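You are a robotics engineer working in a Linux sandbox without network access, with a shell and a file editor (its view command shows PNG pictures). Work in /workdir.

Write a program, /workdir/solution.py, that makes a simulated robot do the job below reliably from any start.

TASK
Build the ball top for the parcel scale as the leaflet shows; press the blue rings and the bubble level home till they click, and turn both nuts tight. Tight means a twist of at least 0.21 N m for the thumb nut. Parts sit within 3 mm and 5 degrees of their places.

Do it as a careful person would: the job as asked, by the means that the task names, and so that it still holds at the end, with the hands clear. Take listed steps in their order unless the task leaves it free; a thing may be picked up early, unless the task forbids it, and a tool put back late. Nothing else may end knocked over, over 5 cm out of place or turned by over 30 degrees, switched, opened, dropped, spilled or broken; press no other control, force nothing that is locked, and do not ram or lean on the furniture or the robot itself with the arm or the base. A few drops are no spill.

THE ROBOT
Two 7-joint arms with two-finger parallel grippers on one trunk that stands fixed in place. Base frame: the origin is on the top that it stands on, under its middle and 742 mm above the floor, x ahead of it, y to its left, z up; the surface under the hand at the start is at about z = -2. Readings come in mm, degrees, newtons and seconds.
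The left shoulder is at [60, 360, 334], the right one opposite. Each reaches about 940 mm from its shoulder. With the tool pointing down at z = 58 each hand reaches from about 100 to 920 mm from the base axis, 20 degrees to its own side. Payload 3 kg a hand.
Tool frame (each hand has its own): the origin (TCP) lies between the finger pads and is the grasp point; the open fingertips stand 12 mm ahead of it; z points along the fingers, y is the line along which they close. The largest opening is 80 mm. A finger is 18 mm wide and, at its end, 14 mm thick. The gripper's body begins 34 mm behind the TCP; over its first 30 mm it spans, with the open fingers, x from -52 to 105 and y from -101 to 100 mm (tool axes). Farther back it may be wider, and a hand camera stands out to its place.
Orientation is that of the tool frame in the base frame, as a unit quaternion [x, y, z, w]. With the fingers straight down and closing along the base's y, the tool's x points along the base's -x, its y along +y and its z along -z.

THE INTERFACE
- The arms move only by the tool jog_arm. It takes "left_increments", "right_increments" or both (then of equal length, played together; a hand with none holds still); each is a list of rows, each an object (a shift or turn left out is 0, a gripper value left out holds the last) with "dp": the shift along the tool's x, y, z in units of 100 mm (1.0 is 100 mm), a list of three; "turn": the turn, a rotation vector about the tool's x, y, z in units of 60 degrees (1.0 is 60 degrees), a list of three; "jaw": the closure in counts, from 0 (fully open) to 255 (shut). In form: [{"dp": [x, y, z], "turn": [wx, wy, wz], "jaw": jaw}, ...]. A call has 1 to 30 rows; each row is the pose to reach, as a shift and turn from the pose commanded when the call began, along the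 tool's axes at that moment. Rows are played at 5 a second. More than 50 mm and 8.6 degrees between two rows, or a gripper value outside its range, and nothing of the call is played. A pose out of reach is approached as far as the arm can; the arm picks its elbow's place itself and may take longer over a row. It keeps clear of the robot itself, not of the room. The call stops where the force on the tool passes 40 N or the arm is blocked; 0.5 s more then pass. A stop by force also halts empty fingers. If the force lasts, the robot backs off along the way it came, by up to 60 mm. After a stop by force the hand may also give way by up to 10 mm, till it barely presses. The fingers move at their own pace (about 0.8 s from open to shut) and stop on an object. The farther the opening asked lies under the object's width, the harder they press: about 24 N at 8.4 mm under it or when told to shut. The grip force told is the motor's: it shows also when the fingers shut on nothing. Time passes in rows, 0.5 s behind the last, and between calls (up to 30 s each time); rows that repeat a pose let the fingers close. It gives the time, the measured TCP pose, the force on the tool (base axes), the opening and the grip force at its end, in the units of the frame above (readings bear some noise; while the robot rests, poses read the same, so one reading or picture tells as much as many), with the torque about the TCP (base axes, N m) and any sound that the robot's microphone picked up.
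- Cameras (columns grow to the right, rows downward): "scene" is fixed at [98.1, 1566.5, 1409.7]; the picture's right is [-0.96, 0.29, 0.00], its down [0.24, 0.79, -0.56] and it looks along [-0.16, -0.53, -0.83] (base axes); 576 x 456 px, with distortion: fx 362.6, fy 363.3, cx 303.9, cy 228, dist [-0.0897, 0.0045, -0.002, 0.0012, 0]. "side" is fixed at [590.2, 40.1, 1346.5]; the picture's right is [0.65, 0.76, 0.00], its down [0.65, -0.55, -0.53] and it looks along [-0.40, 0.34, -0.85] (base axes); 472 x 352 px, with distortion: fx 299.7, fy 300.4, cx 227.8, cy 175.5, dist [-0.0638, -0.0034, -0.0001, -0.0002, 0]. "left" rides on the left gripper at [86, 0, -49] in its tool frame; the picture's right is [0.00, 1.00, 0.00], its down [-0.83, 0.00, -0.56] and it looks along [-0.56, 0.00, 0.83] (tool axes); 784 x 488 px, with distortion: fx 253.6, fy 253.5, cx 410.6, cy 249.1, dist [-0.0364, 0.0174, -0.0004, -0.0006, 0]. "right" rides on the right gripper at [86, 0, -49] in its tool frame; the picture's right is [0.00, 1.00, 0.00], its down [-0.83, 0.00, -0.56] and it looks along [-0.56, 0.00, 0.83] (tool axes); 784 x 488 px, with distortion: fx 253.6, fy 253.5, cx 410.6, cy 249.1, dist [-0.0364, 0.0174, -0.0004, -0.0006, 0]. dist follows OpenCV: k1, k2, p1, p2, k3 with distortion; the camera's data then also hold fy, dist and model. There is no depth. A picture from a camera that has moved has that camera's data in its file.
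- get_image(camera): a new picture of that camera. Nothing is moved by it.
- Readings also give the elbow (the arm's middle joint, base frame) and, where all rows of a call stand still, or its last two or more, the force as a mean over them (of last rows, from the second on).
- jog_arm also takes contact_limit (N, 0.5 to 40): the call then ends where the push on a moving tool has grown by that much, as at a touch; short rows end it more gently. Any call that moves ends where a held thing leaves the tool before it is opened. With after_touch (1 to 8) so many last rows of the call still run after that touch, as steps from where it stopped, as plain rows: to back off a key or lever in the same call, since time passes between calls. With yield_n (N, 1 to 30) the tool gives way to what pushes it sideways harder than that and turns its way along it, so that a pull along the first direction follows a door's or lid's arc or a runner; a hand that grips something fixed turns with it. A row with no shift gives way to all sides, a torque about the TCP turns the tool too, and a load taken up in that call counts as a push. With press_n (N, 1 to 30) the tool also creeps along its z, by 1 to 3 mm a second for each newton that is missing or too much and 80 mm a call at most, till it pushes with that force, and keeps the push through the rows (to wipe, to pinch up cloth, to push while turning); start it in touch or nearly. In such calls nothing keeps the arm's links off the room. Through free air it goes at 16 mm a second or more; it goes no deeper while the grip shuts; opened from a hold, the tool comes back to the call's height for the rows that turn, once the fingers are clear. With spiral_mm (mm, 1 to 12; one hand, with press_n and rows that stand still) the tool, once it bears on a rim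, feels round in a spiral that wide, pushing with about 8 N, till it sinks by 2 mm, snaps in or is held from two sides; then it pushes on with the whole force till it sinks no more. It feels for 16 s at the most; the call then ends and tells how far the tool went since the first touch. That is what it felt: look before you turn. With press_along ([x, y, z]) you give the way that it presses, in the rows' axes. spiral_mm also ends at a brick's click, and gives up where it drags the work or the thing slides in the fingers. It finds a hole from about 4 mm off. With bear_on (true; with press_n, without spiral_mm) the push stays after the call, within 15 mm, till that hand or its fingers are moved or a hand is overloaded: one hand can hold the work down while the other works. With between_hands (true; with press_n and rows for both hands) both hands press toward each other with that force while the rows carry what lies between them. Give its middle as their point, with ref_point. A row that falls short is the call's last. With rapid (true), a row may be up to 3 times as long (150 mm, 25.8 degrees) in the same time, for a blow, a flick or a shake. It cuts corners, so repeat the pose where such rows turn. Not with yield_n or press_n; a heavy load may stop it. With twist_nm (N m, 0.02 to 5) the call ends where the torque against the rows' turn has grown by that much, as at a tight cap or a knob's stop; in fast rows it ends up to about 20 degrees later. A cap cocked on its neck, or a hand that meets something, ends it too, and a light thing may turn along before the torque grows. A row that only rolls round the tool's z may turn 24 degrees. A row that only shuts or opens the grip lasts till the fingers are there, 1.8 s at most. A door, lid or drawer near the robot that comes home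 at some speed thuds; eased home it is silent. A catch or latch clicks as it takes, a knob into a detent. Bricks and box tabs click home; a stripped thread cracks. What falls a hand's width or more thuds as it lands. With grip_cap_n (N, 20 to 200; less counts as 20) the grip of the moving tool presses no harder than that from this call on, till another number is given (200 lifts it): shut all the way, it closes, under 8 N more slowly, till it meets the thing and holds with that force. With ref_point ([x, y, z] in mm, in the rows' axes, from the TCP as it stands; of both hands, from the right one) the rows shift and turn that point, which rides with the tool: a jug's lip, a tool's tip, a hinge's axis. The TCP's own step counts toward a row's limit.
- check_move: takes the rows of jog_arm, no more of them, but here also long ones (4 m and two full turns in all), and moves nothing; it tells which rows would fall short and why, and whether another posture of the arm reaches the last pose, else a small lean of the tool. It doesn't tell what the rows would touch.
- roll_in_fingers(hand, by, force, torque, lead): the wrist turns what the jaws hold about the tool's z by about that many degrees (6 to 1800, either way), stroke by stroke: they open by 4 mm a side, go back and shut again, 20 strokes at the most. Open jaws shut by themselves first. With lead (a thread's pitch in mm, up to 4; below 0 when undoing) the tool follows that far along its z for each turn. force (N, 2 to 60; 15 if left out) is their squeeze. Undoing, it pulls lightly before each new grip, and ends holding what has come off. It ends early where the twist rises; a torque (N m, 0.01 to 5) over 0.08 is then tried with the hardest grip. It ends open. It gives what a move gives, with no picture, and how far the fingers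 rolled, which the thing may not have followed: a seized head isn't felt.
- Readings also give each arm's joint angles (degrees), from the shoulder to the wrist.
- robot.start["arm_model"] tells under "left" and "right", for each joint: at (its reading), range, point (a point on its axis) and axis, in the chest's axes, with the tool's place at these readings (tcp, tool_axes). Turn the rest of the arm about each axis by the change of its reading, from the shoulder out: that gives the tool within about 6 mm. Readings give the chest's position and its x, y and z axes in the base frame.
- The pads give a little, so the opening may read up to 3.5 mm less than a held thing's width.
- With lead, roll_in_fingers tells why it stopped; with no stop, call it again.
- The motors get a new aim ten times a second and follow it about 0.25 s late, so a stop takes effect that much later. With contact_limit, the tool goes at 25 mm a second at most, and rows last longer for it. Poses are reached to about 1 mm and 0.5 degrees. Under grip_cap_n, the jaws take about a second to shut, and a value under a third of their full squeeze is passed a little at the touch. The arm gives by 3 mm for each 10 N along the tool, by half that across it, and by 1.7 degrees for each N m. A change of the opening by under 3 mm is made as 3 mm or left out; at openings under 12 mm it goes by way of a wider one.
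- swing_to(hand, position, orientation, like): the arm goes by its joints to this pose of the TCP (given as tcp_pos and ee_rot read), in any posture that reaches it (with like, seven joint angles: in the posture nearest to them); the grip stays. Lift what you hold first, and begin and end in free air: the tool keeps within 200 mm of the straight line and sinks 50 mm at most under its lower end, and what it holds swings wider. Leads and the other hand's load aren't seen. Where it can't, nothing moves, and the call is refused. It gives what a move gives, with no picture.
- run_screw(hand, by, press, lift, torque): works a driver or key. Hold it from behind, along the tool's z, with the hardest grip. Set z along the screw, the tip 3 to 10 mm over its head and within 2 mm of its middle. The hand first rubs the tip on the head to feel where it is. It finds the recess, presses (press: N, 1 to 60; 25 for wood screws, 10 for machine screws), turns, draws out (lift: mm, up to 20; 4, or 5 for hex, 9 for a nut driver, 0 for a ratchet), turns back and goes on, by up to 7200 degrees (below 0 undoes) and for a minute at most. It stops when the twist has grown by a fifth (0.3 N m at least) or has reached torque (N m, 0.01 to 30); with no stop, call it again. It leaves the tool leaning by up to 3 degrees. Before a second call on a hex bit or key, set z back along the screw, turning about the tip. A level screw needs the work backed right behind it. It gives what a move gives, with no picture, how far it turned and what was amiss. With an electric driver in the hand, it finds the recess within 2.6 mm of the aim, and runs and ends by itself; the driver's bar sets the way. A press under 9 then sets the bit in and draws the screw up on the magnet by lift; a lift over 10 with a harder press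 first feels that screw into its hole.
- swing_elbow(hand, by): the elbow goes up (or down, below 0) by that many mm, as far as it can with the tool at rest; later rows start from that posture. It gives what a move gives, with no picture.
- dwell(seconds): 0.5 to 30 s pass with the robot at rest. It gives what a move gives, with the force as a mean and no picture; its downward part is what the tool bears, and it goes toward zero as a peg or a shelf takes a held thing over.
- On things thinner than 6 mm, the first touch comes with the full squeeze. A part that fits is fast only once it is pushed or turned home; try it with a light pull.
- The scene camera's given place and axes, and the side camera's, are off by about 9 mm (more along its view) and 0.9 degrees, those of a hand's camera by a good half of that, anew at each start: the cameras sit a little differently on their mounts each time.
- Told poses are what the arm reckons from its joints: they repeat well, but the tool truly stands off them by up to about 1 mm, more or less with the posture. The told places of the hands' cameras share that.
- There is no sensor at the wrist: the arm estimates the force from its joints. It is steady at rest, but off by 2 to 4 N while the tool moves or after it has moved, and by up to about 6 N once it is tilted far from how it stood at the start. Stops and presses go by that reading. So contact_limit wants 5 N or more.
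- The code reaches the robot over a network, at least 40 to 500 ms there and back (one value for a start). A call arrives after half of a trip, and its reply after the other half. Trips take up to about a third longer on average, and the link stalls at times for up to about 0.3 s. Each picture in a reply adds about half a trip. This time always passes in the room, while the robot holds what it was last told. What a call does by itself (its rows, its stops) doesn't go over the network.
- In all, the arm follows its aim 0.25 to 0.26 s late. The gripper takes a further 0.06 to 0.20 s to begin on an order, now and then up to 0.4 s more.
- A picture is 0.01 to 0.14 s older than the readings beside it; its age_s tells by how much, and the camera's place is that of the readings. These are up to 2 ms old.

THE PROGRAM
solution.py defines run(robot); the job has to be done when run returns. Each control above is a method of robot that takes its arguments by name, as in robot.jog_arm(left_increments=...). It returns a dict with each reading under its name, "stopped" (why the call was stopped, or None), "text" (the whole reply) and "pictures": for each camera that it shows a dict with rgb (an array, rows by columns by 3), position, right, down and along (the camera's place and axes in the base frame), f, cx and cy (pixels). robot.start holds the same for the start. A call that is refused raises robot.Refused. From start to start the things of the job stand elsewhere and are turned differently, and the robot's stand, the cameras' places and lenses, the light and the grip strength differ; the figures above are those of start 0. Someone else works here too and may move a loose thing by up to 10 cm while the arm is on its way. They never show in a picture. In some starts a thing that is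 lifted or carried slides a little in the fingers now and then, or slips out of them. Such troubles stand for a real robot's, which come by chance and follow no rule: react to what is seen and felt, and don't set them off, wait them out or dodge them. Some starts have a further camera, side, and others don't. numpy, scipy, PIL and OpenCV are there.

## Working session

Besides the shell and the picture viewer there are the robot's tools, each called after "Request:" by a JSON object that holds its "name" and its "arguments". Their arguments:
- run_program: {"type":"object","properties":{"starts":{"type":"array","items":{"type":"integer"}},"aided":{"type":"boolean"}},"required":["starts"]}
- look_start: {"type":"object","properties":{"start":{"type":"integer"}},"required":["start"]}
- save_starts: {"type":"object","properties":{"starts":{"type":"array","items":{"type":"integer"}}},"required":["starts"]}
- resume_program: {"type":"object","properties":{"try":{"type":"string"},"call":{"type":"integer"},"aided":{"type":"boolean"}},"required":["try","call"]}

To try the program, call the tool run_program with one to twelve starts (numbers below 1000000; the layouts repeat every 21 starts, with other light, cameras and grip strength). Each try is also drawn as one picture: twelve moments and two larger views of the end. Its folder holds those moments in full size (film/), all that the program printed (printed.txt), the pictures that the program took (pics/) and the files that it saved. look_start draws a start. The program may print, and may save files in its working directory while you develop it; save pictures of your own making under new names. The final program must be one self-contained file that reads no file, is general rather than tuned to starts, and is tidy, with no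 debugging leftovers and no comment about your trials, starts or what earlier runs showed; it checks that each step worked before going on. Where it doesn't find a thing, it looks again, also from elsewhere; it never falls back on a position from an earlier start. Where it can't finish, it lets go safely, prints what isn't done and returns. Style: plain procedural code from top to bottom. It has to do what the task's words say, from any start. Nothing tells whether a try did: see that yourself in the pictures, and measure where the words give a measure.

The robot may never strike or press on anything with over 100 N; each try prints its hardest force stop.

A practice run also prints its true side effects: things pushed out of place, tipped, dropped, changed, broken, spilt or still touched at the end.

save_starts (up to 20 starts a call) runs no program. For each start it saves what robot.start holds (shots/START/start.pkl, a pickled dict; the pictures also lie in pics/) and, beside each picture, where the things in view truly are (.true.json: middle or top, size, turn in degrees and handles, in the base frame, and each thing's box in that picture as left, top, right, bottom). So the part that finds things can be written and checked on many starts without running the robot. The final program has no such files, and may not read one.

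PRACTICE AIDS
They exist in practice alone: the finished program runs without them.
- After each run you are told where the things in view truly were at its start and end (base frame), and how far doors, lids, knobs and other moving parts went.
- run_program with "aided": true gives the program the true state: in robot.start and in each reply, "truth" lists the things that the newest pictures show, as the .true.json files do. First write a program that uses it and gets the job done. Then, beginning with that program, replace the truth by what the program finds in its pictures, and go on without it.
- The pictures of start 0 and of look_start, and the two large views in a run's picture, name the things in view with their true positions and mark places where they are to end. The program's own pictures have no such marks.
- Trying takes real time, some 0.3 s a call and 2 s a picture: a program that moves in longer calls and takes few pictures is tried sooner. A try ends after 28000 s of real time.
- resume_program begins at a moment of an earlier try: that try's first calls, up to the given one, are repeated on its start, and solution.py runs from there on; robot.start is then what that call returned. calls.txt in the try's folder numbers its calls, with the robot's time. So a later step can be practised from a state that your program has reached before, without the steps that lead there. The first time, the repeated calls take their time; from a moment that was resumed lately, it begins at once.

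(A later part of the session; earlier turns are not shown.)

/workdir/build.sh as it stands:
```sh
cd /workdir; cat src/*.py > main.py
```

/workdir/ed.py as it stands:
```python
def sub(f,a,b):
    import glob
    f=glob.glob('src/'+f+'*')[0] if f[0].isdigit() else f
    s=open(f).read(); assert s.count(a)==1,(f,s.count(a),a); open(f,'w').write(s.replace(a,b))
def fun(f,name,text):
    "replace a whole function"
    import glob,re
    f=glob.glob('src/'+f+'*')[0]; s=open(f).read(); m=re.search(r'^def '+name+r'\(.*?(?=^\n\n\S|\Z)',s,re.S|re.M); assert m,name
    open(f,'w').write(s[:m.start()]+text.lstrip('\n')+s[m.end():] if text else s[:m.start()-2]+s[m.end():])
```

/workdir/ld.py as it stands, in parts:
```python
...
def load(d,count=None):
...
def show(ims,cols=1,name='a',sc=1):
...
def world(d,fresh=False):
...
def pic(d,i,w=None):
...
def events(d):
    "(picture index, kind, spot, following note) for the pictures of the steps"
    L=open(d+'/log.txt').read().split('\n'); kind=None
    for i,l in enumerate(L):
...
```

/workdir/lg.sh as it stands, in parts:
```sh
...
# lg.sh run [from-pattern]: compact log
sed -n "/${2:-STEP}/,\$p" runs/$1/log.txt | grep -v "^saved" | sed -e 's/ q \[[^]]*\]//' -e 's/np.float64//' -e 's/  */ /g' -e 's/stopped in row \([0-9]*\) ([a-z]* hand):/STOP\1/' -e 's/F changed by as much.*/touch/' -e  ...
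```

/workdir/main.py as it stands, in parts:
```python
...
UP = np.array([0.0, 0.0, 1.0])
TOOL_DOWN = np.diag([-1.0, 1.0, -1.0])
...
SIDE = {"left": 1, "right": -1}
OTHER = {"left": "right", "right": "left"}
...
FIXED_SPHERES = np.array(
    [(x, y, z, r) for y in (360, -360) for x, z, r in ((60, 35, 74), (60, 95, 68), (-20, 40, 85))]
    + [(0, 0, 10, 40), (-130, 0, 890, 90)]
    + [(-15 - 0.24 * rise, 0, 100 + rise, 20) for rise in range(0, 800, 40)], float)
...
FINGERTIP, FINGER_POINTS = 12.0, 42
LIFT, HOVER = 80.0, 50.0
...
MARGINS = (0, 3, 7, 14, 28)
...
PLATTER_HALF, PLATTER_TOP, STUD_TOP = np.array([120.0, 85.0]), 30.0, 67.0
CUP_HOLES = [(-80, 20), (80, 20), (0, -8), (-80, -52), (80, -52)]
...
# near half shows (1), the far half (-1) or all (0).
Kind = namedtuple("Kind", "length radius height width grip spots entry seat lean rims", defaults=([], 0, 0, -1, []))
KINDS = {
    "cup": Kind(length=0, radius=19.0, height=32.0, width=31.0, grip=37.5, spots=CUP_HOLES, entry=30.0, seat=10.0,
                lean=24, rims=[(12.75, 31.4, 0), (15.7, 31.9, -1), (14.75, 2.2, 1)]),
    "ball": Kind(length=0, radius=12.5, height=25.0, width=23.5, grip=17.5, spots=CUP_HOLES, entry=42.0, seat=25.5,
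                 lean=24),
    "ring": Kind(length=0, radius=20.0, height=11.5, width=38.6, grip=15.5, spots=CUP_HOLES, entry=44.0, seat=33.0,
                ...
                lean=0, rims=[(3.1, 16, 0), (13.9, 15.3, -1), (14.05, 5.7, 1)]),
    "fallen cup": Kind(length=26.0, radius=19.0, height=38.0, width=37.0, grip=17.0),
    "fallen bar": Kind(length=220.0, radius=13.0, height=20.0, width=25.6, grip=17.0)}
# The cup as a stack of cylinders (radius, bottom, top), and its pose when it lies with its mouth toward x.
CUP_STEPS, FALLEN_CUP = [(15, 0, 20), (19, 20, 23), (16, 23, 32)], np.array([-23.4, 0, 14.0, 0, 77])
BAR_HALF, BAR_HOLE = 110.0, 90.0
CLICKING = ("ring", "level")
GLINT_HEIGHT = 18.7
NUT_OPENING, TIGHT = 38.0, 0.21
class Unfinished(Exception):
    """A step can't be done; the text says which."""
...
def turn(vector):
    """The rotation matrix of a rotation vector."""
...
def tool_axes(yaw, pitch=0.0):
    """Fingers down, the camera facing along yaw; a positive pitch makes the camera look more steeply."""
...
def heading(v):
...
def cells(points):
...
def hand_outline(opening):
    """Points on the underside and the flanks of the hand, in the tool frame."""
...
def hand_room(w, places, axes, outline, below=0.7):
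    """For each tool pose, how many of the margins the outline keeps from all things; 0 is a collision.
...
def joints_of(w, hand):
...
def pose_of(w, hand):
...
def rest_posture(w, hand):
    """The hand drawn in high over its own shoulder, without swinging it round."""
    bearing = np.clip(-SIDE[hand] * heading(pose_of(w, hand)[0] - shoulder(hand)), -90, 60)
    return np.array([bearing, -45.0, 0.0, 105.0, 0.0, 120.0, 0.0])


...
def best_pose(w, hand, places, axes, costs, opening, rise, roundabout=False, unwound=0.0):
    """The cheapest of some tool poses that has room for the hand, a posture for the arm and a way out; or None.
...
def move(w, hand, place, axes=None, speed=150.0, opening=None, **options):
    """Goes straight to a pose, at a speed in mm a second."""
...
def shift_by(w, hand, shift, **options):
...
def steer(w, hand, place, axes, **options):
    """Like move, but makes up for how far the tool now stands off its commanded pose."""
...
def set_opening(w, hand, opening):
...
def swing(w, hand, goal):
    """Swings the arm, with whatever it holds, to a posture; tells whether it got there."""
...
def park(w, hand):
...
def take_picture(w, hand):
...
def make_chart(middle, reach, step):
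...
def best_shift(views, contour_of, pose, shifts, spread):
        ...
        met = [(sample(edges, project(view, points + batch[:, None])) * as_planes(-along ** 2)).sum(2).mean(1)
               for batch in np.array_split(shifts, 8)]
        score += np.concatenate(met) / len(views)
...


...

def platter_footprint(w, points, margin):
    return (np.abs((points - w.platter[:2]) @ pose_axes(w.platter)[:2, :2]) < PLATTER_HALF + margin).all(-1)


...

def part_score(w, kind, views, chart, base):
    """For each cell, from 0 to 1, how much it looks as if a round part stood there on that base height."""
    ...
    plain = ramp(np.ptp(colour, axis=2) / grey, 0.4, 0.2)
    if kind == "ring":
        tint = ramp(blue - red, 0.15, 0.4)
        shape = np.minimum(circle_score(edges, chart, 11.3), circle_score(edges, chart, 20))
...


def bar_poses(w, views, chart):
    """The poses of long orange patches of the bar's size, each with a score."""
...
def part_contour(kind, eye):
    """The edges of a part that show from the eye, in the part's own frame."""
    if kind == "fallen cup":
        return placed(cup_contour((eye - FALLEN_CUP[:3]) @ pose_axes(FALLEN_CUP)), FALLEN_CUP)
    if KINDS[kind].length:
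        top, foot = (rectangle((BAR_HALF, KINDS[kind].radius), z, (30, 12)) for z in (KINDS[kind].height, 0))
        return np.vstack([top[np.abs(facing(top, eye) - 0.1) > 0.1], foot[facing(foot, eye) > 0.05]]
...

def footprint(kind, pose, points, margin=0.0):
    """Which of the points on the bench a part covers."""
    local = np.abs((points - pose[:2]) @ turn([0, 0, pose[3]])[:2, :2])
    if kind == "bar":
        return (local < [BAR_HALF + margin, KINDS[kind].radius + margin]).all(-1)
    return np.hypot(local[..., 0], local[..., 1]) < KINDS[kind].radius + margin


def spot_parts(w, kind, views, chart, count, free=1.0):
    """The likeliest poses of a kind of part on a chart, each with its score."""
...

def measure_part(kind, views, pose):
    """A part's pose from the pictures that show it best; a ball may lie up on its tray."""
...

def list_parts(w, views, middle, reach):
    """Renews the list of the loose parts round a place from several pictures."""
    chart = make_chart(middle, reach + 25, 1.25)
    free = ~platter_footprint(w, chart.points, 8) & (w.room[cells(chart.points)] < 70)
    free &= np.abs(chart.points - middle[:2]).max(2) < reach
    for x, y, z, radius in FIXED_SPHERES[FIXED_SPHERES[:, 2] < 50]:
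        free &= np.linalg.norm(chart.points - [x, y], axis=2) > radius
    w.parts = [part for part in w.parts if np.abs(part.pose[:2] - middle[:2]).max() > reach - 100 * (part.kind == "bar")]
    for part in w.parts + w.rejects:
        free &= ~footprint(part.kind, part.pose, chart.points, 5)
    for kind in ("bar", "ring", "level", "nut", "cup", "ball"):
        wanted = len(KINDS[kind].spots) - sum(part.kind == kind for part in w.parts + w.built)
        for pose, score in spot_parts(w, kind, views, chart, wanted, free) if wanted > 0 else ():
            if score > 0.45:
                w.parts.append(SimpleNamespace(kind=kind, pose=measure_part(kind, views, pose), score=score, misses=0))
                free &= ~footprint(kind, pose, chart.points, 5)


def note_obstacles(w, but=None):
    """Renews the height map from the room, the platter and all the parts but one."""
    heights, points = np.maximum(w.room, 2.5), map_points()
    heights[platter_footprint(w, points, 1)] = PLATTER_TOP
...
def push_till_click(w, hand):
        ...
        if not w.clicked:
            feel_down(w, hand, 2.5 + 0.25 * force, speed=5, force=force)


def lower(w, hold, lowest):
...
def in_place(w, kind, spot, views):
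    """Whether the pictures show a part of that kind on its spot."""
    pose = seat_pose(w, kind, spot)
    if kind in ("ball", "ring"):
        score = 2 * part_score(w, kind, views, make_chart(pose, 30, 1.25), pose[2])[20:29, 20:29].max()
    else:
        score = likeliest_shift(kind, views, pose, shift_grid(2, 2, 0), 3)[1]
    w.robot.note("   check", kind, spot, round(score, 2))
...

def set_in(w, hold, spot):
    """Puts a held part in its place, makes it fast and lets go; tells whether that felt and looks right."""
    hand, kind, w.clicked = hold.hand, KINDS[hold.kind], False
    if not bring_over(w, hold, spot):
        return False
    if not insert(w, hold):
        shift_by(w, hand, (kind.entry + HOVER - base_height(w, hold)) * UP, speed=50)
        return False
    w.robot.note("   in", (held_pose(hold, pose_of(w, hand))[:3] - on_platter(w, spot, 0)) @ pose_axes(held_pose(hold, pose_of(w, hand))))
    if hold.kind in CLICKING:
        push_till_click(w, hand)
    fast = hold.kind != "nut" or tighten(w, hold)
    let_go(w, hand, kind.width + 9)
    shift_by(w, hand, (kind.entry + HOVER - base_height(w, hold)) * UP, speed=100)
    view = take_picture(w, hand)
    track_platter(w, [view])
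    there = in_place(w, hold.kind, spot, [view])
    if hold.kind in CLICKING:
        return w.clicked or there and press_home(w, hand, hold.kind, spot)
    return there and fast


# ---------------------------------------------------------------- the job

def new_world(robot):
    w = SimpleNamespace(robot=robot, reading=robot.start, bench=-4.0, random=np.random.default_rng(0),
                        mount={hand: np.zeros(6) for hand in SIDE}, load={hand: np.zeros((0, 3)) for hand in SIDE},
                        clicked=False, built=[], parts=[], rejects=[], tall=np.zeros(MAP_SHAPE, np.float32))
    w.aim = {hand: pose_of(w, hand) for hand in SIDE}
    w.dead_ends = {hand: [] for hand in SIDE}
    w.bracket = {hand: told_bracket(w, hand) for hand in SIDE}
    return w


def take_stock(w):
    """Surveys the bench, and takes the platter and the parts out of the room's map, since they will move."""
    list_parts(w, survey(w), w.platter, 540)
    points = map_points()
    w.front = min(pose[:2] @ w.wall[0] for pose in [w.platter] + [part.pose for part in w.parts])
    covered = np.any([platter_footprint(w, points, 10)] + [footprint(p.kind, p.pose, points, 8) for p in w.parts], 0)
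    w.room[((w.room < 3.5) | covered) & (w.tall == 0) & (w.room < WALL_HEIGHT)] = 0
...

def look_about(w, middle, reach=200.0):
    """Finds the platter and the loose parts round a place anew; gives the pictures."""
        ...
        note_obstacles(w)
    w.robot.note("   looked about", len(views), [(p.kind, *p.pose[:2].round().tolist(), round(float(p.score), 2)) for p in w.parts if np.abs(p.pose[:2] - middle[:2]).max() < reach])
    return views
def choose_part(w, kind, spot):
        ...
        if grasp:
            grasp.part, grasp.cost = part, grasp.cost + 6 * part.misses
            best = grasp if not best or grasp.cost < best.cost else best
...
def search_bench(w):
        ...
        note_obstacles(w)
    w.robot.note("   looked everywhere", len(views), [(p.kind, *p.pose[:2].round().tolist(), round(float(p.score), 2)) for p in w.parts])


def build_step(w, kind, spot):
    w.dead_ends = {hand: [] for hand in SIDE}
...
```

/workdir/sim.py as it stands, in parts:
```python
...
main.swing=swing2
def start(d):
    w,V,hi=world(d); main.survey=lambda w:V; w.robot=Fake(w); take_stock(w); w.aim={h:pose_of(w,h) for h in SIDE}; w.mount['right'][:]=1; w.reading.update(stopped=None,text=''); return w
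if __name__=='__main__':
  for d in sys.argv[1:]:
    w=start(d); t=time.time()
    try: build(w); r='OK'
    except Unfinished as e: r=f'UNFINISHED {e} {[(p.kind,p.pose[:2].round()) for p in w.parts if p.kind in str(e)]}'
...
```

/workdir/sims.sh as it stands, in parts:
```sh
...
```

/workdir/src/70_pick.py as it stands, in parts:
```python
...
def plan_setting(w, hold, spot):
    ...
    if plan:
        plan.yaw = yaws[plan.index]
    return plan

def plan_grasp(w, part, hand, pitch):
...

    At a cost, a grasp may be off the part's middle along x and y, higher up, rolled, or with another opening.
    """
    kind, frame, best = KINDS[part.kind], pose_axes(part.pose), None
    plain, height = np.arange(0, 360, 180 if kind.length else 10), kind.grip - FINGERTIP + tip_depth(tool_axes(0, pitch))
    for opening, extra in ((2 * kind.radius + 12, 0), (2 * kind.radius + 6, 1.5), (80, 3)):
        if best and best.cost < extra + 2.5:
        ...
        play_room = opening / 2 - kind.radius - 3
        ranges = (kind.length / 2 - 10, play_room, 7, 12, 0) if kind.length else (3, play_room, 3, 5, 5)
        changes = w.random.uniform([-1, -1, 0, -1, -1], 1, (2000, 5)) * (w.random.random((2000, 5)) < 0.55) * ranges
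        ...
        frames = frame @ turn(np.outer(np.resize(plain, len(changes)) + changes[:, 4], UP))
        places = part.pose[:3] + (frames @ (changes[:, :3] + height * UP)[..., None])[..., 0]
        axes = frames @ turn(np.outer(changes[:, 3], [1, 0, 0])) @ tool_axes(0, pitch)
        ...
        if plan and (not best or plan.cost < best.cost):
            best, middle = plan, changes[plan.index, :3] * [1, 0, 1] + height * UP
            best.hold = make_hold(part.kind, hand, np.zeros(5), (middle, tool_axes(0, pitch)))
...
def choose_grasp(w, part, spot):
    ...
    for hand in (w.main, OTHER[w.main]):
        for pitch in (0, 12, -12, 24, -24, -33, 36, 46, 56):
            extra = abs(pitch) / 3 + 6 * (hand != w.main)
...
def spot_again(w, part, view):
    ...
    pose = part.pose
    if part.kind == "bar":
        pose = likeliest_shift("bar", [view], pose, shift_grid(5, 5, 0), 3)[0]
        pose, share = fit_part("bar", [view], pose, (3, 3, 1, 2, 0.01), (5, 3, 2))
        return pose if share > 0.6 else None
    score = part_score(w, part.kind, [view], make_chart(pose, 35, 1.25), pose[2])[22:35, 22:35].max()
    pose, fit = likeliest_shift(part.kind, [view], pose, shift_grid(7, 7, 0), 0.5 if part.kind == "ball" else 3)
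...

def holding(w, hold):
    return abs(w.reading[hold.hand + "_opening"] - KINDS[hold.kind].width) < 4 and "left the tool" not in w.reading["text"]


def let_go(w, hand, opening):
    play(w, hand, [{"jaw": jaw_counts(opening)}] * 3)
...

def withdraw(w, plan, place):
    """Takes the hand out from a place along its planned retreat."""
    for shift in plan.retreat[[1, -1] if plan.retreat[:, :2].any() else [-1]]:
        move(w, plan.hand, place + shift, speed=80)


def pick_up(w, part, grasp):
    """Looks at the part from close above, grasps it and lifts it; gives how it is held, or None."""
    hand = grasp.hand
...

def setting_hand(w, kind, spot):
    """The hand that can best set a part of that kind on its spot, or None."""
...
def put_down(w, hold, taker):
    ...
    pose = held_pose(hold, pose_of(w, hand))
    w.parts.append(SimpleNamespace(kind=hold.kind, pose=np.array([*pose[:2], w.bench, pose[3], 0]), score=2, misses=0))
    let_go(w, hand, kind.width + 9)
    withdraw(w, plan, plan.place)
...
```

View /workdir/v/a.png

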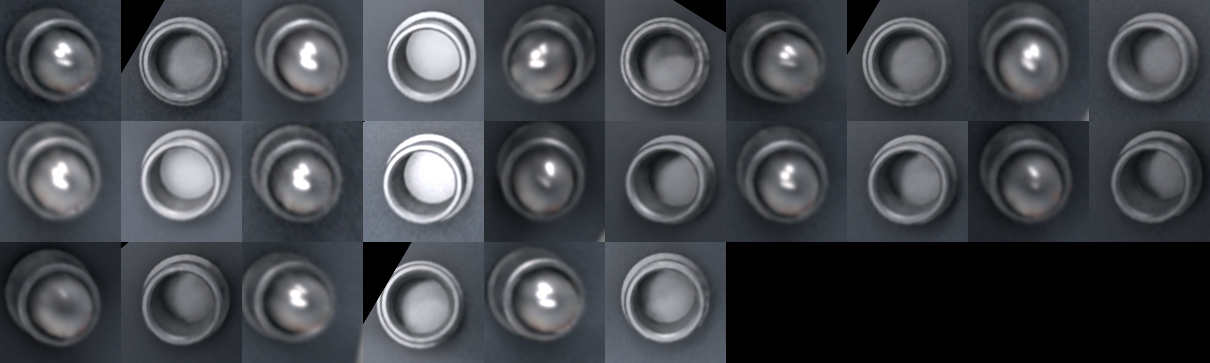

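```bash
cd /workdir && cat > e2.py <<'E'
from ed import *
fun('60','bar_poses','''
def bar_poses(views, chart, base):
    """The poses of the long orange patches of about the bar's size."""
    colour = blend(views, chart, base + 20)[0]
    red, green, blue = np.moveaxis(colour, 2, 0) / (colour.mean(2) + 8)
    orange = cv2.morphologyEx(np.uint8((red - blue > 0.6) & (green - blue > 0.15)), cv2.MORPH_CLOSE, np.ones((5, 5)))
    for outline in cv2.findContours(orange.T.copy(), cv2.RETR_EXTERNAL, cv2.CHAIN_APPROX_NONE)[0]:
        middle, sides, yaw = cv2.minAreaRect(outline)
        if abs(max(sides) * chart.step - 2 * BAR_HALF) < 45 and 10 < min(sides) * chart.step < 60:
            middle = chart.points[0, 0] + np.array(middle) * chart.step
            yield np.array([*middle, base, yaw + 90 * (sides[0] < sides[1]), 0])
''')
fun('60','footprint','''
def footprint(kind, pose, points, margin=0.0):
    """Which of the points on the bench a part covers."""
    local = np.abs((points - pose[:2]) @ turn([0, 0, pose[3]])[:2, :2])
    if KINDS[kind].length:
        return (local < [max(KINDS[kind].length / 2, 24) + margin, KINDS[kind].radius + margin]).all(-1)
    return np.hypot(local[..., 0], local[..., 1]) < KINDS[kind].radius + margin
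''')
fun('60','spot_parts','')
fun('60','measure_part','''
def sight_of(view, pose):
    """How well a picture shows a place; about 1 from 300 mm above it."""
    return flatten(view, make_chart(pose, 20, 2.5), pose[2], view.clear)[1].mean()


def measure_part(kind, views, pose, score):
    """A part with its pose, from the pictures that show it best; one with a length is scored by how well it fits."""
    near = sorted(views, key=lambda view: -sight_of(view, pose))[:8 if kind == "ball" else 5]
    if kind == "ball":
        pose = likeliest_shift(kind, near, pose + [0, 0, ball_rise(near, pose), 0, 0], shift_grid(6, 6, 0), 5)[0]
    elif kind == "bar":
        shifts = (shift_grid(16, 10, 16, step=2) + 16 * UP) @ pose_axes(pose).T
        tried = [(shape, *likeliest_shift(shape, near, pose + [0, 0, 0, 0, tilt], shifts, 20))
                 for shape in ("bar", "fallen bar") for tilt in range(-18, 19, 6)]
        fits = [(shape, *fit_part(shape, near, guess, (4, 4, 4, 6, 6), (4, 3, 2, 2)))
                for shape, guess, _ in sorted(tried, key=lambda found: -found[2])[:6]]
        kind, pose, score = max(((shape, *likeliest_shift(shape, near, guess, np.zeros((1, 3)), 1))
                                 for shape, guess, _ in fits), key=lambda found: found[2])
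    elif kind == "fallen cup":
        tried = [likeliest_shift(kind, near, pose + [0, 0, 0, yaw, 0], shift_grid(20, 20, 0, step=1), 60)
                 for yaw in range(0, 360, 12)]
        pose, fit = max(tried, key=lambda found: found[1])
        pose, score = fit_part(kind, near, pose, (2, 2, 1, 10, 0.01), (2, 2))[0], 2.5 * fit
    else:
        pose = fit_part(kind, near, pose, (4, 4, 1, 6, 0.01), (3, 2, 2))[0]
    return SimpleNamespace(kind=kind, pose=pose, score=score)


def spot_parts(w, kind, views, chart, base, free, count):
    """The likeliest parts of a kind that lie at a base height on the free cells of a chart."""
    if kind == "bar":
        rough = [(pose, 1) for pose in bar_poses(views, chart, base)]
    else:
        score = part_score(w, kind, views, chart, base) * free
        places, scores = peaks(score, chart, 1.4 * KINDS[kind].radius, 5 if kind == "fallen cup" else count)
        rough = [(np.array([*place, base, 0, 0]), score) for place, score in zip(places, scores)]
    found = [measure_part(kind, views, pose, score) for pose, score in rough if score > LEAST_SCORE]
    w.robot.note("   spotted", kind, round(base), [(*p[:2].round().tolist(), round(float(s), 2)) for p, s in rough], [(p.kind, p.pose.round().tolist(), round(float(p.score), 2)) for p in found]) if KINDS[kind].length else 0
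    return sorted((part for part in found if part.score > LEAST_SCORE), key=lambda part: -part.score)[:count]


def misses(w, part):
    """How often picking up has failed at a part's place."""
    return sum(np.linalg.norm(place - part.pose[:3]) < 8 for place in w.misses)


def missing(w, kind):
    """How many parts of a kind are neither built in nor surely located."""
    sure = [part for part in w.parts if misses(w, part) < 2]
    return max(len(KINDS[kind].spots) - sum(part.kind.endswith(kind) for part in sure + w.built), 0)
''')
fun('60','list_parts','''
def list_parts(w, views, middle, reach):
    """Renews the list of the loose parts round a place; what isn't upright on the bench is sought as it may have fallen."""
    chart = make_chart(middle, reach + 25, 1.25)
    free = (w.room[cells(chart.points)] < 70) & (np.abs(chart.points - middle[:2]).max(2) < reach)
    for x, y, z, radius in FIXED_SPHERES[FIXED_SPHERES[:, 2] < 50]:
        free &= np.linalg.norm(chart.points - [x, y], axis=2) > radius
    w.parts = [part for part in w.parts if np.abs(part.pose - middle)[:2].max() > reach - KINDS[part.kind].length / 2
               or misses(w, part) > 1 or sum(sight_of(view, part.pose) for view in views) < 1]
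    for part in w.parts:
        free &= ~footprint(part.kind, part.pose, chart.points, 8)
    for part in w.built:
        free &= ~footprint(part.kind, seat_pose(w, part.kind, part.spot), chart.points)
    layers = ((0, ~platter_footprint(w, chart.points, 8)), (PLATTER_TOP, platter_footprint(w, chart.points, 0)))
    for base, area in layers:
        for kind in ("bar", "ring", "level", "nut", "cup", "ball", "fallen cup"):
            count = missing(w, kind.split()[-1])
            for part in spot_parts(w, kind, views, chart, w.bench + base, free & area, count) if count else ():
                w.parts.append(part)
                free &= ~footprint(part.kind, part.pose, chart.points, 8)
''')
sub('60','''    if kind == "ring":
        tint''','''    if kind == "fallen cup":
        return 5 * band_mean(np.abs(blend(views, chart, base + 28)[1]), chart, 0, 18) * band_mean(plain, chart, 0, 20) ** 3
    if kind == "ring":
        tint''')
sub('60','def part_score(w, kind','def part_score(kind')
sub('60','part_score(w, kind','part_score(kind')
sub('70','part_score(w, part.kind','part_score(part.kind')
sub('80','part_score(w, kind','part_score(kind')
sub('40','np.array_split(shifts, 8)','np.array_split(shifts, len(shifts) // 3000 + 1)')
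sub('00','GLINT_HEIGHT = 18.7','GLINT_HEIGHT, LEAST_SCORE = 18.7, 0.5')
sub('00','seat lean rims", defaults=([], 0, 0, -1, []))','''seat lean rims pitches",
                  defaults=([], 0, 0, -1, [], (0, 12, -12, 24, -24, -33, 36, 46, 56)))''')
sub('00','width=37.0, grip=17.0)','width=37.0, grip=17.0, pitches=(-24, -33, 36, 46, 56))')
sub('00','width=25.6, grip=17.0)','width=25.6, grip=17.0, pitches=(0, -12, -24, -33))')
sub('70','for pitch in (0, 12, -12, 24, -24, -33, 36, 46, 56):','for pitch in KINDS[part.kind].pitches:')
sub('70','''    plain, height = np.arange(0, 360, 180 if kind.length else 10), kind.grip - FINGERTIP + tip_depth(tool_axes(0, pitch))
''','''    plain = [180 * (pitch < 0)] if part.kind == "fallen cup" else np.arange(0, 360, 180 if kind.length else 10)
    point = np.array([-60 * (part.kind == "fallen bar"), 0, kind.grip - FINGERTIP + tip_depth(tool_axes(0, pitch))])
''')
sub('70','(kind.length / 2 - 10, play_room','(kind.length / 2 - 10 + point[0], play_room')
sub('70','(changes[:, :3] + height * UP)','(changes[:, :3] + point)')
sub('70','* [1, 0, 1] + height * UP','* [1, 0, 1] + point')
sub('70','''rolled, or with another opening.
''','''rolled, or with another opening. A fallen
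    cup is taken with the wrist toward its mouth, and a fallen bar so that its longer end is free for the other hand.
''')
sub('70','''    if part.kind == "bar":
        pose = likeliest_shift("bar", [view], pose, shift_grid(5, 5, 0), 3)[0]
        pose, share = fit_part("bar", [view], pose, (3, 3, 1, 2, 0.01), (5, 3, 2))
        return pose if share > 0.6 else None
''','''    if KINDS[part.kind].length:
        pose, fit = likeliest_shift(part.kind, [view], pose, shift_grid(5, 5, 0), 3)
        pose, share = fit_part(part.kind, [view], pose, (3, 3, 1, 2, 0.01), (5, 3, 2))
        w.robot.note("   seen again", part.kind, round(share, 2), round(fit, 2), pose - part.pose)
        return pose if (fit > 0.12 if part.kind == "fallen cup" else share > 0.6) else None
''')
fun('70','holding','''
def holding(w, hold):
    excess = w.reading[hold.hand + "_opening"] - KINDS[hold.kind].width
    return -9 < excess < 4 and "left the tool" not in w.reading["text"]
''')
fun('70','withdraw','''
def withdraw(w, plan, place):
    """Takes the hand out from a place along its planned retreat."""
    for shift in plan.retreat[[1, -1] if plan.retreat[:, :2].any() else [-1]]:
        move(w, plan.hand, place + shift, speed=80 if shift[2] < 1.5 * LIFT else 50)
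        if "left the tool" in w.reading["text"]:
            move(w, plan.hand, place + shift, speed=50)
''')
fun('70','pick_up','''
def reach_in(w, grasp, place, axes):
    """Lowers the open hand round a part, by feel where it is among things; tells whether it got there."""
    hand, outline = grasp.hand, place + hand_outline(grasp.opening) @ axes.T
    if grasp.retreat[:, :2].any():
        free = LIFT / 2 - 8
        move(w, hand, place + LIFT / 2 * UP, axes, speed=25, contact_limit=10)
    else:
        free = (np.maximum(w.hand_maps[2][cells(outline)], 27) + w.bench - outline[:, 2]).max()
        free = min(free + 5, LIFT - 10)
        move(w, hand, place + (free + 8) * UP, axes, speed=80)
    if not w.reading["stopped"] and steer(w, hand, place + free * UP, axes, speed=30):
        feel_down(w, hand, pose_of(w, hand)[0][2] - place[2], speed=16)
    if pose_of(w, hand)[0][2] < place[2] - 0.7:
        shift_by(w, hand, 1.2 * UP)
    return np.linalg.norm(pose_of(w, hand)[0] - place) < 4.5


def pick_up(w, part, grasp):
    """Looks at the part from close above, grasps it and lifts it; gives how it is held, or None."""
    hand, hold, place = grasp.hand, grasp.hold, grasp.place
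    use_hand(w, hand)
    set_opening(w, hand, grasp.opening)
    if not swing(w, hand, grasp.joints):
        return None
    near = grasp.retreat[-1, 2] < 1.5 * LIFT or feel_down(w, hand, grasp.retreat[-1, 2] - LIFT, speed=20, force=10)
    pose = spot_again(w, part, take_picture(w, hand)) if near else None
    if pose is not None:
        swivel = turn([0, 0, pose[3] - part.pose[3]])
        place, axes, part.pose = pose[:3] + swivel @ (place - part.pose[:3]), swivel @ grasp.axes, pose
        near = reach_in(w, grasp, place, axes)
    if pose is None or not near:
        w.dead_ends[hand].append(grasp.joints)
        withdraw(w, grasp, place)
        return None
    if grip(w, hand) > KINDS[part.kind].width + 4 and part.kind == "cup":
        let_go(w, hand, grasp.opening)
        shift_by(w, hand, 2.5 * UP)
        grip(w, hand)
    hold.offset += (place - pose_of(w, hand)[0]) @ axes * [1, 0, 1]
    if holding(w, hold):
        w.parts = [other for other in w.parts if other is not part]
        note_load(w, hold)
        note_obstacles(w)
    else:
        let_go(w, hand, grasp.opening)
    withdraw(w, grasp, place)
    return hold if holding(w, hold) else None
''')
sub('70','''    w.parts.append(SimpleNamespace(kind=hold.kind, pose=np.array([*pose[:2], w.bench, pose[3], 0]), score=2, misses=0))
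''','''    w.parts.append(SimpleNamespace(kind=hold.kind.split()[-1], pose=np.array([*pose[:2], w.bench, pose[3], 0]), score=2))
''')
fun('70','setting_hand','''
def plain_hold(kind, hand, pitch=0, slide=0):
    return make_hold(kind, hand, np.zeros(5), (np.array([slide, 0, KINDS[kind].grip]), tool_axes(0, pitch)))


def plain_setting(w, kind, spot):
    """How either hand can best set a part of that kind on its spot, or None."""
    holds = [plain_hold(kind, hand, pitch) for pitch in KINDS[kind].pitches if abs(pitch) <= KINDS[kind].lean
             for hand in (w.main, OTHER[w.main])]
    return next(filter(None, (plan_setting(w, hold, spot) for hold in holds)), None)
''')
sub('70','plan.yaw = yaws[plan.index]\n','plan.yaw, plan.hold = yaws[plan.index], hold\n')
open('src/70_pick.py','a').write('''

def right_cup(w, hold):
    """Reckons a fallen cup as upright in the hand, so that putting it down pitches the hand the other way."""
    pitch = np.degrees(np.arcsin(hold.axes[0, 2]))
    axes = tool_axes(0, np.clip(pitch - np.sign(pitch) * FALLEN_CUP[4], -30, 46)).T
    hold.offset, hold.axes = hold.offset + 19 * hold.axes[:, 2] + FALLEN_CUP[0] * axes[:, 2], axes
    note_load(w, hold)
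    return hold


def right_bar(w, hold):
    """Holds the fallen bar out sideways, so that it is upright, and takes it from above with the other hand."""
    giver, taker = hold.hand, OTHER[hold.hand]
    places = np.array([(x, 0, z) for x in (260, 320) for z in (150, 250, 380)], float)
    sideways = np.repeat([turn([-90 * SIDE[giver], 0, 0]) @ TOOL_DOWN], len(places), 0)
    costs = places[:, 2] / 100 + 5 * (len(MARGINS) - hand_room(w, places, sideways, w.load[giver]))
    offer = best_pose(w, giver, places, sideways, costs, 80, 10)
    if not offer or not swing(w, giver, offer.joints):
        return hold
    place, axes = pose_of(w, giver)
    middle, along = place + axes @ (hold.offset + 10 * hold.axes[:, 2]), axes @ hold.axes[:, 0]
    taken = plain_hold("bar", taker, slide=along @ (middle - place) - 115)
    grasp, axes = tool_for(taken, middle - 13 * UP, heading(-along))
    plan = best_pose(w, taker, grasp[None], axes[None], np.zeros(1), 60, LIFT)
    set_opening(w, taker, 60)
    if plan and swing(w, taker, plan.joints):
        if feel_down(w, taker, LIFT, speed=20, force=10) and grip(w, taker) and holding(w, taken):
            let_go(w, giver, 60)
            shift_by(w, giver, -100 * w.aim[giver][1][:, 2], speed=80)
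            note_load(w, taken)
            park(w, giver)
            return taken
        let_go(w, taker, 60)
        withdraw(w, plan, grasp)
    park(w, taker)
    return hold
''')
sub('20','''    """The hand drawn in high over its own shoulder, without swinging it round."""
''','''    """The hand drawn in high over its own shoulder, without swinging it round; one that holds something stays put."""
    if len(w.load[hand]):
        return joints_of(w, hand)
''')
sub('80','shift_grid(2, 2, 0), 3)[1]','shift_grid(2, 2, 10 * (kind == "nut")), 3)[1]')
fun('80','set_in','''
def set_in(w, hold, spot):
    """Puts a held part in its place, makes it fast and lets go; tells whether that felt and looks right."""
    hand, kind, w.clicked = hold.hand, KINDS[hold.kind], False
    if not bring_over(w, hold, spot):
        return False
    done = insert(w, hold)
    if done:
        w.robot.note("   in", (held_pose(hold, pose_of(w, hand))[:3] - on_platter(w, spot, 0)) @ pose_axes(held_pose(hold, pose_of(w, hand))))
        if hold.kind in CLICKING:
            done = push_till_click(w, hand)
        if hold.kind == "nut":
            done = tighten(w, hold)
        let_go(w, hand, kind.width + 9)
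    shift_by(w, hand, (kind.entry + HOVER - base_height(w, hold)) * UP, speed=100 if done else 50)
    if not done:
        return False
    view = take_picture(w, hand)
    track_platter(w, [view])
    return w.clicked or in_place(w, hold.kind, spot, [view])


def make_fast(w, kind, spot):
    """Presses home or tightens a part that already lies on its spot; tells whether it is fast."""
    if kind != "nut" and (kind not in CLICKING or w.clicked):
        return True
    plan = plain_setting(w, kind, spot)
    if plan:
        use_hand(w, plan.hand)
        set_opening(w, plan.hand, NUT_OPENING)
    if not plan or not swing(w, plan.hand, plan.joints):
        return False
    track_platter(w, [take_picture(w, plan.hand)])
    if kind in CLICKING:
        return press_home(w, plan.hand, kind, spot)
    move(w, plan.hand, plan.place + 7 * UP, speed=16, contact_limit=8)
    grip(w, plan.hand)
    tight = holding(w, plan.hold) and tighten(w, plan.hold)
    let_go(w, plan.hand, NUT_OPENING)
    withdraw(w, plan, plan.place)
    return tight
''')
sub('80','''speed=5, force=force)
''','''speed=5, force=force)
    return w.clicked
''')
sub('90','rejects=[]','misses=[]')
sub('90','def look_about(w, middle, reach=200.0)','def look_about(w, middle, reach=260.0)')
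sub('90','6 * part.misses','10 * misses(w, part)')
sub('60','np.abs(part.pose - middle)[:2].max()','np.abs(part.pose[:2] - middle[:2]).max()')
sub('90','''[(p.kind, *p.pose[:2].round().tolist(), round(float(p.score), 2)) for p in w.parts if np.abs(p.pose[:2] - middle[:2]).max() < reach])''','''[k for k in KINDS if missing(w, k)], [(p.kind, *p.pose[:3].round().tolist(), round(float(p.score), 2)) for p in w.parts if p.score < 0.7 or p.pose[2] > 10])''')
sub('90','''len(views), [(p.kind, *p.pose[:2].round().tolist(), round(float(p.score), 2)) for p in w.parts])''','''len(views), [k for k in KINDS if missing(w, k)], [(p.kind, *p.pose[:3].round().tolist(), round(float(p.score), 2)) for p in w.parts if p.score < 0.7 or p.pose[2] > 10])''')
fun('90','build_step','''
def fetch(w, kind, spot):
    """Picks up a part and sets it in, or else puts it where it is easier to take; tells whether it is in."""
    grasp = choose_part(w, kind, spot)
    if not grasp:
        w.dead_ends = {hand: [] for hand in SIDE}
        grasp = choose_part(w, kind, spot)
    if not grasp:
        raise Unfinished(f"no {kind} is in sight and in reach")
    w.robot.note("STEP", grasp.part.kind.replace("fallen ", "F"), spot, grasp.part.pose[:3], grasp.hand, round(grasp.cost, 1), grasp.direct, grasp.opening, "pitch", round(np.degrees(np.arcsin(grasp.axes[2, 0]))), *grasp.dbg)
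    hold = pick_up(w, grasp.part, grasp)
    w.misses.append(grasp.part.pose[:3])
    if hold and grasp.direct and set_in(w, hold, spot):
        return True
    if hold and hold.kind != kind:
        hold = right_cup(w, hold) if kind == "cup" else right_bar(w, hold)
    if hold and holding(w, hold):
        setting = plain_setting(w, kind, spot)
        if any(holding(w, hold) and put_down(w, hold, setting.hand if setting else w.main) for _ in range(3)):
            if grasp.direct:
                look_about(w, w.platter)
            return False
        if holding(w, hold):
            raise Unfinished(f"there is no way on with the {kind}")
    w.robot.note("FAILED")
    released = hold and not len(w.load[hold.hand])
    w.load = {hand: np.zeros((0, 3)) for hand in SIDE}
    if not released:
        look_about(w, pose_of(w, hold.hand)[0] if hold else grasp.part.pose)
    return False


def build_step(w, kind, spot):
    """Gets one part in. While one of its kind is missing, that may lie on this very spot, or anywhere on the bench."""
    w.dead_ends, w.clicked = {hand: [] for hand in SIDE}, False
    for _ in range(10):
        if missing(w, kind) and in_place(w, kind, spot, look_about(w, w.platter)):
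            if make_fast(w, kind, spot):
                return
        else:
            if missing(w, kind):
                search_bench(w)
            if fetch(w, kind, spot):
                return
    raise Unfinished(f"the {kind} wouldn't go in")
''')
sub('80','''    pose = seat_pose(w, kind, spot)
    if kind in''','''    pose = seat_pose(w, kind, spot)
    if not views:
        return False
    if kind in''')
E
python e2.py && sh build.sh && cat > t47.py <<'E'
from ld import *
def go(d,ii,mid):
    V=[pic(d,i)[1] for i in ii]; w=pic(d,ii[0])[0]; w.robot.note=print; t=time.time(); return w,V
w,V=go('runs/029_start15',range(41,46),0); list_parts(w,V,np.array([634,604,0.]),260); print([(p.kind,round(float(p.score),2)) for p in w.parts])
w,V=go('runs/029_start7',range(104,109),0); list_parts(w,V,np.array([412,192,0.]),260)
w,V=go('runs/029_start16',range(53,58),0); [in_place(w,'ball',s,V) for s in CUP_HOLES]
E
python t47.py; cat > t48.py <<'E'
from ld import *
for d in sys.argv[1:]:
    w,V,hi=world(d); w.robot.note=lambda *a:0; t=time.time(); p=spot_parts(w,'bar',V,make_chart(w.platter,565,1.25),w.bench,1,1)
    T=[x for v in V for x in v.meta['truth'] if 'stop bar' in x['name']][:1]
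    print(d[5:],round(time.time()-t),[(q.kind,q.pose[2]-w.bench,q.pose[4],q.score,q.pose[:2]-T[0]['centre'][:2]) for q in p])
E
ls -d runs/025* runs/029* | OMP_NUM_THREADS=1 xargs -P2 -n1 python t48.py | grep -v "high\|  all" | sed 's/np.float64//g;s/\(\.[0-9][0-9]\)[0-9]*/\1/g'
```

```text
   spotted bar -7 [(726.0, 575.0, 1.0)] [('bar', [728.0, 573.0, -7.0, 64.0, 0.0], 0.89)]
   spotted fallen cup -7 [(739.0, 754.0, 3.02), (696.0, 858.0, 2.92), (662.0, 587.0, 2.86), (733.0, 451.0, 2.76), (470.0, 798.0, 2.74)] [('fallen cup', [741.0, 773.0, -7.0, 182.0, 0.0], 0.33), ('fallen cup', [699.0, 874.0, -7.0, 312.0, -0.0], 0.51), ('fallen cup', [672.0, 586.0, -7.0, 335.0, 0.0], 0.82), ('fallen cup', [754.0, 435.0, -7.0, 96.0, -0.0], 0.35), ('fallen cup', [459.0, 807.0, -7.0, 298.0, 0.0], 0.33)]
[('ring', 0.88), ('ring', 0.87), ('ring', 0.86), ('ring', 0.85), ('ring', 0.81), ('nut', 0.81), ('nut', 0.78), ('ball', 0.99), ('ball', 0.99), ('ball', 0.98), ('cup', 0.85), ('bar', 0.89), ('level', 1.0), ('cup', 0.85), ('cup', 0.79), ('ball', 0.98), ('ball', 0.96), ('fallen cup', 0.82)]
   spotted bar -6 [(498.0, 211.0, 1.0)] [('fallen bar', [502.0, 211.0, -7.0, 94.0, 0.0], 0.93)]
   check ball (-80, 20) 1.75
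   check ball (80, 20) 0.41
   check ball (0, -8) 0.4
   check ball (-80, -52) 0.25
   check ball (80, -52) 1.05
025_start12 6 [('bar', (0.11), (-0.06), (0.89), array([ 0.52, -0.07]))]
025_start13 6 [('bar', (0.06), (-0.02), (0.89), array([ 0.29, -0.69]))]
025_start8 6 [('bar', (0.11), (0.07), (0.90), array([ 0.9 , -0.65]))]
025_start3 6 [('bar', (0.28), (-0.18), (0.84), array([-1.16,  0.69]))]
029_start0 6 [('bar', (0.29), (-0.12), (0.89), array([-0.25,  1.34]))]
029_start10 6 [('bar', (0.71), (-0.07), (0.90), array([0.68, 0.67]))]
029_start15 6 [('bar', (0.29), (-0.03), (0.89), array([ 0.73, -0.62]))]
029_start16 6 [('bar', (0.63), (-0.18), (0.88), array([2.05, 0.01]))]
029_start4 6 [('bar', (0.51), (0.03), (0.88), array([ 0.43, -0.57]))]
029_start7 6 [('bar', (-0.20), (-0.17), (0.85), array([-1.06, -0.22]))]
```

```bash
cd /workdir && cat > t49.py <<'E'
from ld import *
def floor(eye,z=0):
    rim=circle((0,0,z),12.7,60); p=rim[:,0]+(eye-rim[:,0])*((16.5-z)/(eye[2]-z)); return rim[np.hypot(p[:,0],p[:,1])<max(11.5,np.hypot(p[:,0],p[:,1]).min()+.3)]
R=[]
for d in sys.argv[1:]:
    E=[e for e in events(d) if e[1]=='ball' and e[3]=='platter']
    for n,(i,kind,spot,_) in enumerate(E[:4]):
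        if '16' in d and n: break
        w,v=pic(d,i)
        for k,s in enumerate(CUP_HOLES):
            p=seat_pose(w,'ball',s)
            if sight_of(v,p)>1: R.append([k<=n,k==n]+[best_shift([v],lambda e:floor(e,z),p,shift_grid(1,1,0),3)[1] for z in(-1,0,1,2)]+[likeliest_shift('ball',[v],p,shift_grid(1,1,0),3)[1]])
R=np.array(R,float)
for m in (R[:,0]==0,R[:,0]==1,R[:,1]==1): print(m.sum()); print(np.percentile(R[m,2:],[0,5,50,95,100],axis=0))
d='runs/029_start16'; V=[pic(d,i)[1] for i in range(53,58)]; w=pic(d,53)[0]; ims=[]
for s in CUP_HOLES:
    p=seat_pose(w,'ball',s); print(np.array([best_shift(V,lambda e:floor(e,z),p,shift_grid(1,1,0),3)[1] for z in(-1,0,1,2)]+[likeliest_shift('ball',V,p,shift_grid(1,1,0),3)[1]]))
    ims+=[flatten(v,make_chart(p,24,.5),w.bench+42)[0]*1.2 for v in V]
show(ims,10)
E
python t49.py runs/025_start{3,8,12} runs/028_start{1,2,14} runs/029_start{0,4,16}
```

```text
41
[[0.28 0.35 0.35 0.27 0.3 ]
 [0.39 0.49 0.37 0.37 0.47]
 [0.72 0.79 0.8  0.8  0.74]
 [0.98 0.98 0.98 0.99 0.81]
 [0.98 0.99 0.99 0.99 0.86]]
53
[[-0.39 -0.37 -0.27 -0.31  0.24]
 [-0.33 -0.27 -0.24 -0.24  0.41]
 [-0.12 -0.08 -0.03  0.04  0.72]
 [ 0.61  0.63  0.7   0.74  0.84]
 [ 0.75  0.77  0.79  0.8   0.86]]
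29
[[-0.35 -0.3  -0.26 -0.31  0.63]
 [-0.34 -0.25 -0.24 -0.24  0.65]
 [-0.18 -0.16 -0.15 -0.11  0.73]
 [-0.02 -0.02  0.06  0.15  0.82]
 [ 0.05  0.07  0.13  0.19  0.85]]
[0.51 0.55 0.58 0.6  0.79]
[0.96 0.96 0.95 0.93 0.79]
[0.89 0.9  0.9  0.88 0.71]
[0.93 0.92 0.91 0.87 0.76]
[0.94 0.95 0.94 0.91 0.78]
```

View /workdir/v/a.png

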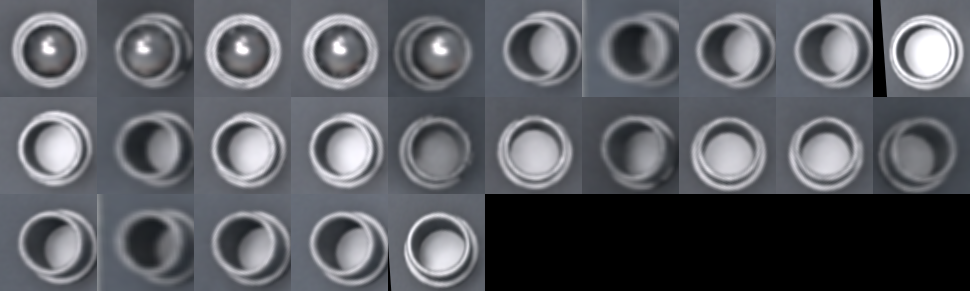

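```bash
cd /workdir && cat > t49.py <<'E'
from ld import *
def dome(v,p):
    chart=make_chart(p,10,.5); grey=flatten(v,chart,p[2]+GLINT_HEIGHT)[0].mean(2); r=np.linalg.norm(chart.points-p[:2],axis=2)
    return grey[r<6].max()/np.percentile(grey[(r>7.5)&(r<9)],90)
R=[]
for d in sys.argv[1:]:
    E=[e for e in events(d) if e[1]=='ball' and e[3]=='platter']
    for n,(i,kind,spot,_) in enumerate(E[:5]):
        if '16' in d and n: break
        w,v=pic(d,i)
        for k,s in enumerate(CUP_HOLES):
            p=seat_pose(w,'ball',s)
            if sight_of(v,p)>1: R.append([k<=n,k==n,dome(v,p)])
R=np.array(R,float)
for m in (R[:,0]==0,R[:,0]==1,R[:,1]==1): print(m.sum(),np.percentile(R[m,2],[0,5,10,50,90,95,100],axis=0))
d='runs/029_start16'; V=[pic(d,i)[1] for i in range(53,58)]; w=pic(d,53)[0]; ims=[]
for s in CUP_HOLES: print(np.array([dome(v,seat_pose(w,'ball',s)) for v in V]))
E
python t49.py runs/025_start{3,8,12} runs/028_start{1,2,14} runs/029_start{0,4,16}
```

```text
41 [0.62 0.78 0.92 1.01 1.07 1.13 1.15]
72 [1.16 1.67 1.79 2.19 2.71 2.74 3.45]
36 [1.16 1.59 1.78 2.09 2.53 2.68 2.79]
[2.65 2.24 2.6  2.56 2.51]
[0.91 0.57 0.92 0.91 1.01]
[0.99 0.93 0.99 0.99 1.  ]
[0.99 0.92 0.99 1.   1.01]
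[0.91 0.53 0.87 0.88 0.95]
```

```bash
cd /workdir && python - <<'E'
from ed import *
fun('80','in_place','''
def bulge(view, pose):
    """By how much the middle of a ball's place outshines what is round it; the flat floor of an empty cup doesn't."""
    chart = make_chart(pose, 10, 0.5)
    grey, distance = flatten(view, chart, pose[2] + GLINT_HEIGHT)[0].mean(2), np.hypot(*(chart.points - pose[:2]).T)
    return grey[distance < 6].max() / (np.percentile(grey[(distance > 7.5) & (distance < 9)], 90) + 1) - 1


def in_place(w, kind, spot, views):
    """Whether the pictures show a part of that kind on its spot."""
    pose = seat_pose(w, kind, spot)
    if not views:
        return False
    if kind == "ball":
        score = np.median([bulge(view, pose) for view in views])
    elif kind == "bar":
        score = likeliest_shift(kind, views, pose, shift_grid(2, 2, 0), 3)[1]
    else:
        score = max(part_score(kind, views, make_chart(pose, 30, 1.25), pose[2] + rise)[20:29, 20:29].max()
                    for rise in ((0, 4, 8) if kind == "nut" else (0,))) * (2 if kind == "ring" else 1)
    w.robot.note("   check", kind, spot, round(score, 2))
    return score > 0.42
''')
sub('60','''        score = part_score(kind, views, chart, base) * free
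''','''        score = part_score(kind, views, chart, base) * free
        if kind == "fallen cup":
            score *= band_mean(free & (w.room[cells(chart.points)] < 9), chart, 0, 22) ** 3
''')
sub('60','2.5 * fit','2.3 * fit')
E
sh build.sh; cat > t50.py <<'E'
from ld import *
def both(w,kind,s,V):
    o=[]; w.robot.note=lambda *a:o.append(a[-1]); in_place(w,kind,s,V); return o[0],likeliest_shift(kind,V,seat_pose(w,kind,s),shift_grid(2,2,0),3)[1]
R={}
for d in sys.argv[1:]:
    w,V,hi=world(d); V=sorted(V,key=lambda v:-sight_of(v,w.platter))[:5]
    for k in ('cup','ring','level','bar','nut'):
        for s in KINDS[k].spots: R.setdefault((k,'empty'),[]).append(both(w,k,s,V))
    L=open(d+'/log.txt').read().split('\n'); pics=[]
    for l in L:
        if ' pic ' in l: pics.append(int(l.split()[2]))
        if l.startswith('   check'):
            k=l.split()[1]; s=eval(l[l.index('('):l.index(')')+1]); w,v=pic(d,pics[-1]); R.setdefault((k,'close'),[]).append(both(w,k,s,[v]))
        if 'looked about 5' in l and ('16' not in d or len(pics)<60):
            w=pic(d,pics[-1])[0]; V=[pic(d,i,w)[1] for i in pics[-5:]]
            if np.mean([sight_of(v,w.platter) for v in V])>.5:
                nxt=[k for k in KINDS if sum(p.kind==k for p in w.built)<len(KINDS[k].spots)][0]; top={p.spot:p.kind for p in w.built}
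                for s,k in top.items(): R.setdefault((k,'far'),[]).append(both(w,k,s,V))
for k in sorted(R): print(k,len(R[k]),np.percentile(R[k],[0,50,100],axis=0).T.ravel())
E
python t50.py runs/025_start{3,8} runs/028_start{1,11,14} runs/029_start{4,10,16} | grep -v "high\|  all"; python t47.py | sed -n 2p
```

```text
('ball', 'close') 31 [0.15 1.05 1.54 0.45 0.73 0.88]
('ball', 'far') 1 [1.3  1.3  1.3  0.75 0.75 0.75]
('bar', 'close') 6 [0.46 0.66 0.85 0.46 0.66 0.85]
('bar', 'empty') 8 [0.06 0.1  0.14 0.06 0.1  0.14]
('cup', 'close') 38 [0.43 1.04 1.16 0.16 0.75 0.91]
('cup', 'empty') 40 [0.17 0.23 0.29 0.14 0.22 0.28]
('cup', 'far') 21 [0.82 0.89 0.99 0.59 0.69 0.74]
('level', 'close') 6 [0.97 1.   1.   0.72 0.79 0.84]
('level', 'empty') 8 [0.   0.   0.   0.2  0.23 0.36]
('level', 'far') 1 [1.   1.   1.   0.84 0.84 0.84]
('nut', 'close') 12 [0.46 0.75 0.83 0.79 0.86 0.9 ]
('nut', 'empty') 16 [ 0.   -0.    0.    0.    0.06  0.11]
('ring', 'close') 30 [1.36 1.59 1.8  0.61 0.69 0.84]
('ring', 'empty') 40 [0.   0.   0.01 0.08 0.12 0.18]
('ring', 'far') 9 [1.67 1.71 1.82 0.77 0.82 0.9 ]
   spotted fallen cup -7 [(662.0, 587.0, 2.86), (692.0, 786.0, 2.73), (699.0, 808.0, 2.64), (703.0, 841.0, 2.59), (721.0, 715.0, 2.53)] [('fallen cup', [672.0, 586.0, -7.0, 335.0, 0.0], 0.76), ('fallen cup', [696.0, 765.0, -7.0, 253.0, -0.0], 0.38), ('fallen cup', [701.0, 825.0, -7.0, 325.0, 0.0], 0.4), ('fallen cup', [712.0, 850.0, -7.0, 328.0, 0.0], 0.42), ('fallen cup', [741.0, 729.0, -7.0, 180.0, -0.0], 0.26)]
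```

```bash
cd /workdir && python - <<'E'
from ed import *
sub('80',' else (0,))) * (2 if kind == "ring" else 1)',' else (0,)))')
sub('60','chart.points)] < 9), chart','chart.points)] < 3), chart')
sub('sim.py','''def start(d):
    w,V''','''def start(d):
    f=d+'/stock.pkl'
    if not os.path.exists(f): pickle.dump(SimpleNamespace(**{k:v for k,v in vars(start0(d)).items() if k not in('robot','hand_maps','arm_map')}),open(f,'wb'))
    w=pickle.load(open(f,'rb')); w.robot=Fake(w); note_obstacles(w); return w
def start0(d):
    w,V''')
E
rm -f runs/*/stock.pkl; sh sims.sh 014_start{8,9,48} 025_start{3,12,13} 028_start{1,2} | grep -v "high\|  all" | sed 's/  */ /g;s/\([cbrln], \)\{2,\}/. /g'
```

```text
014_start9 12s . cup[875 578]l c33 p46 RELAY o44 [0 0 1 0 4] y173 r23 [ 0 0 80] UNFINISHED there is no way on with the cup []
014_start48 48s . ball[558 138]l c13 p12 o37 [ 0 0 2 0 -3] y293 r42 [ 0 0 280], . roll 310, n, roll 320 OK
014_start8 316s . cup[174 249]l c11 p-12 o50 [0 0 0 0 2] y115 r53 [ 0 0 80], cup[186 325]l c31 p56 RELAY o50 [0 0 0 0 0] y3 r33 [ 0 0 160] UNFINISHED there is no way on with the cup []
025_start3 315s . cup[195 369]l c29 p56 RELAY o50 [0 0 0 0 0] y16 r44 [ 0 0 80] UNFINISHED there is no way on with the cup []
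```

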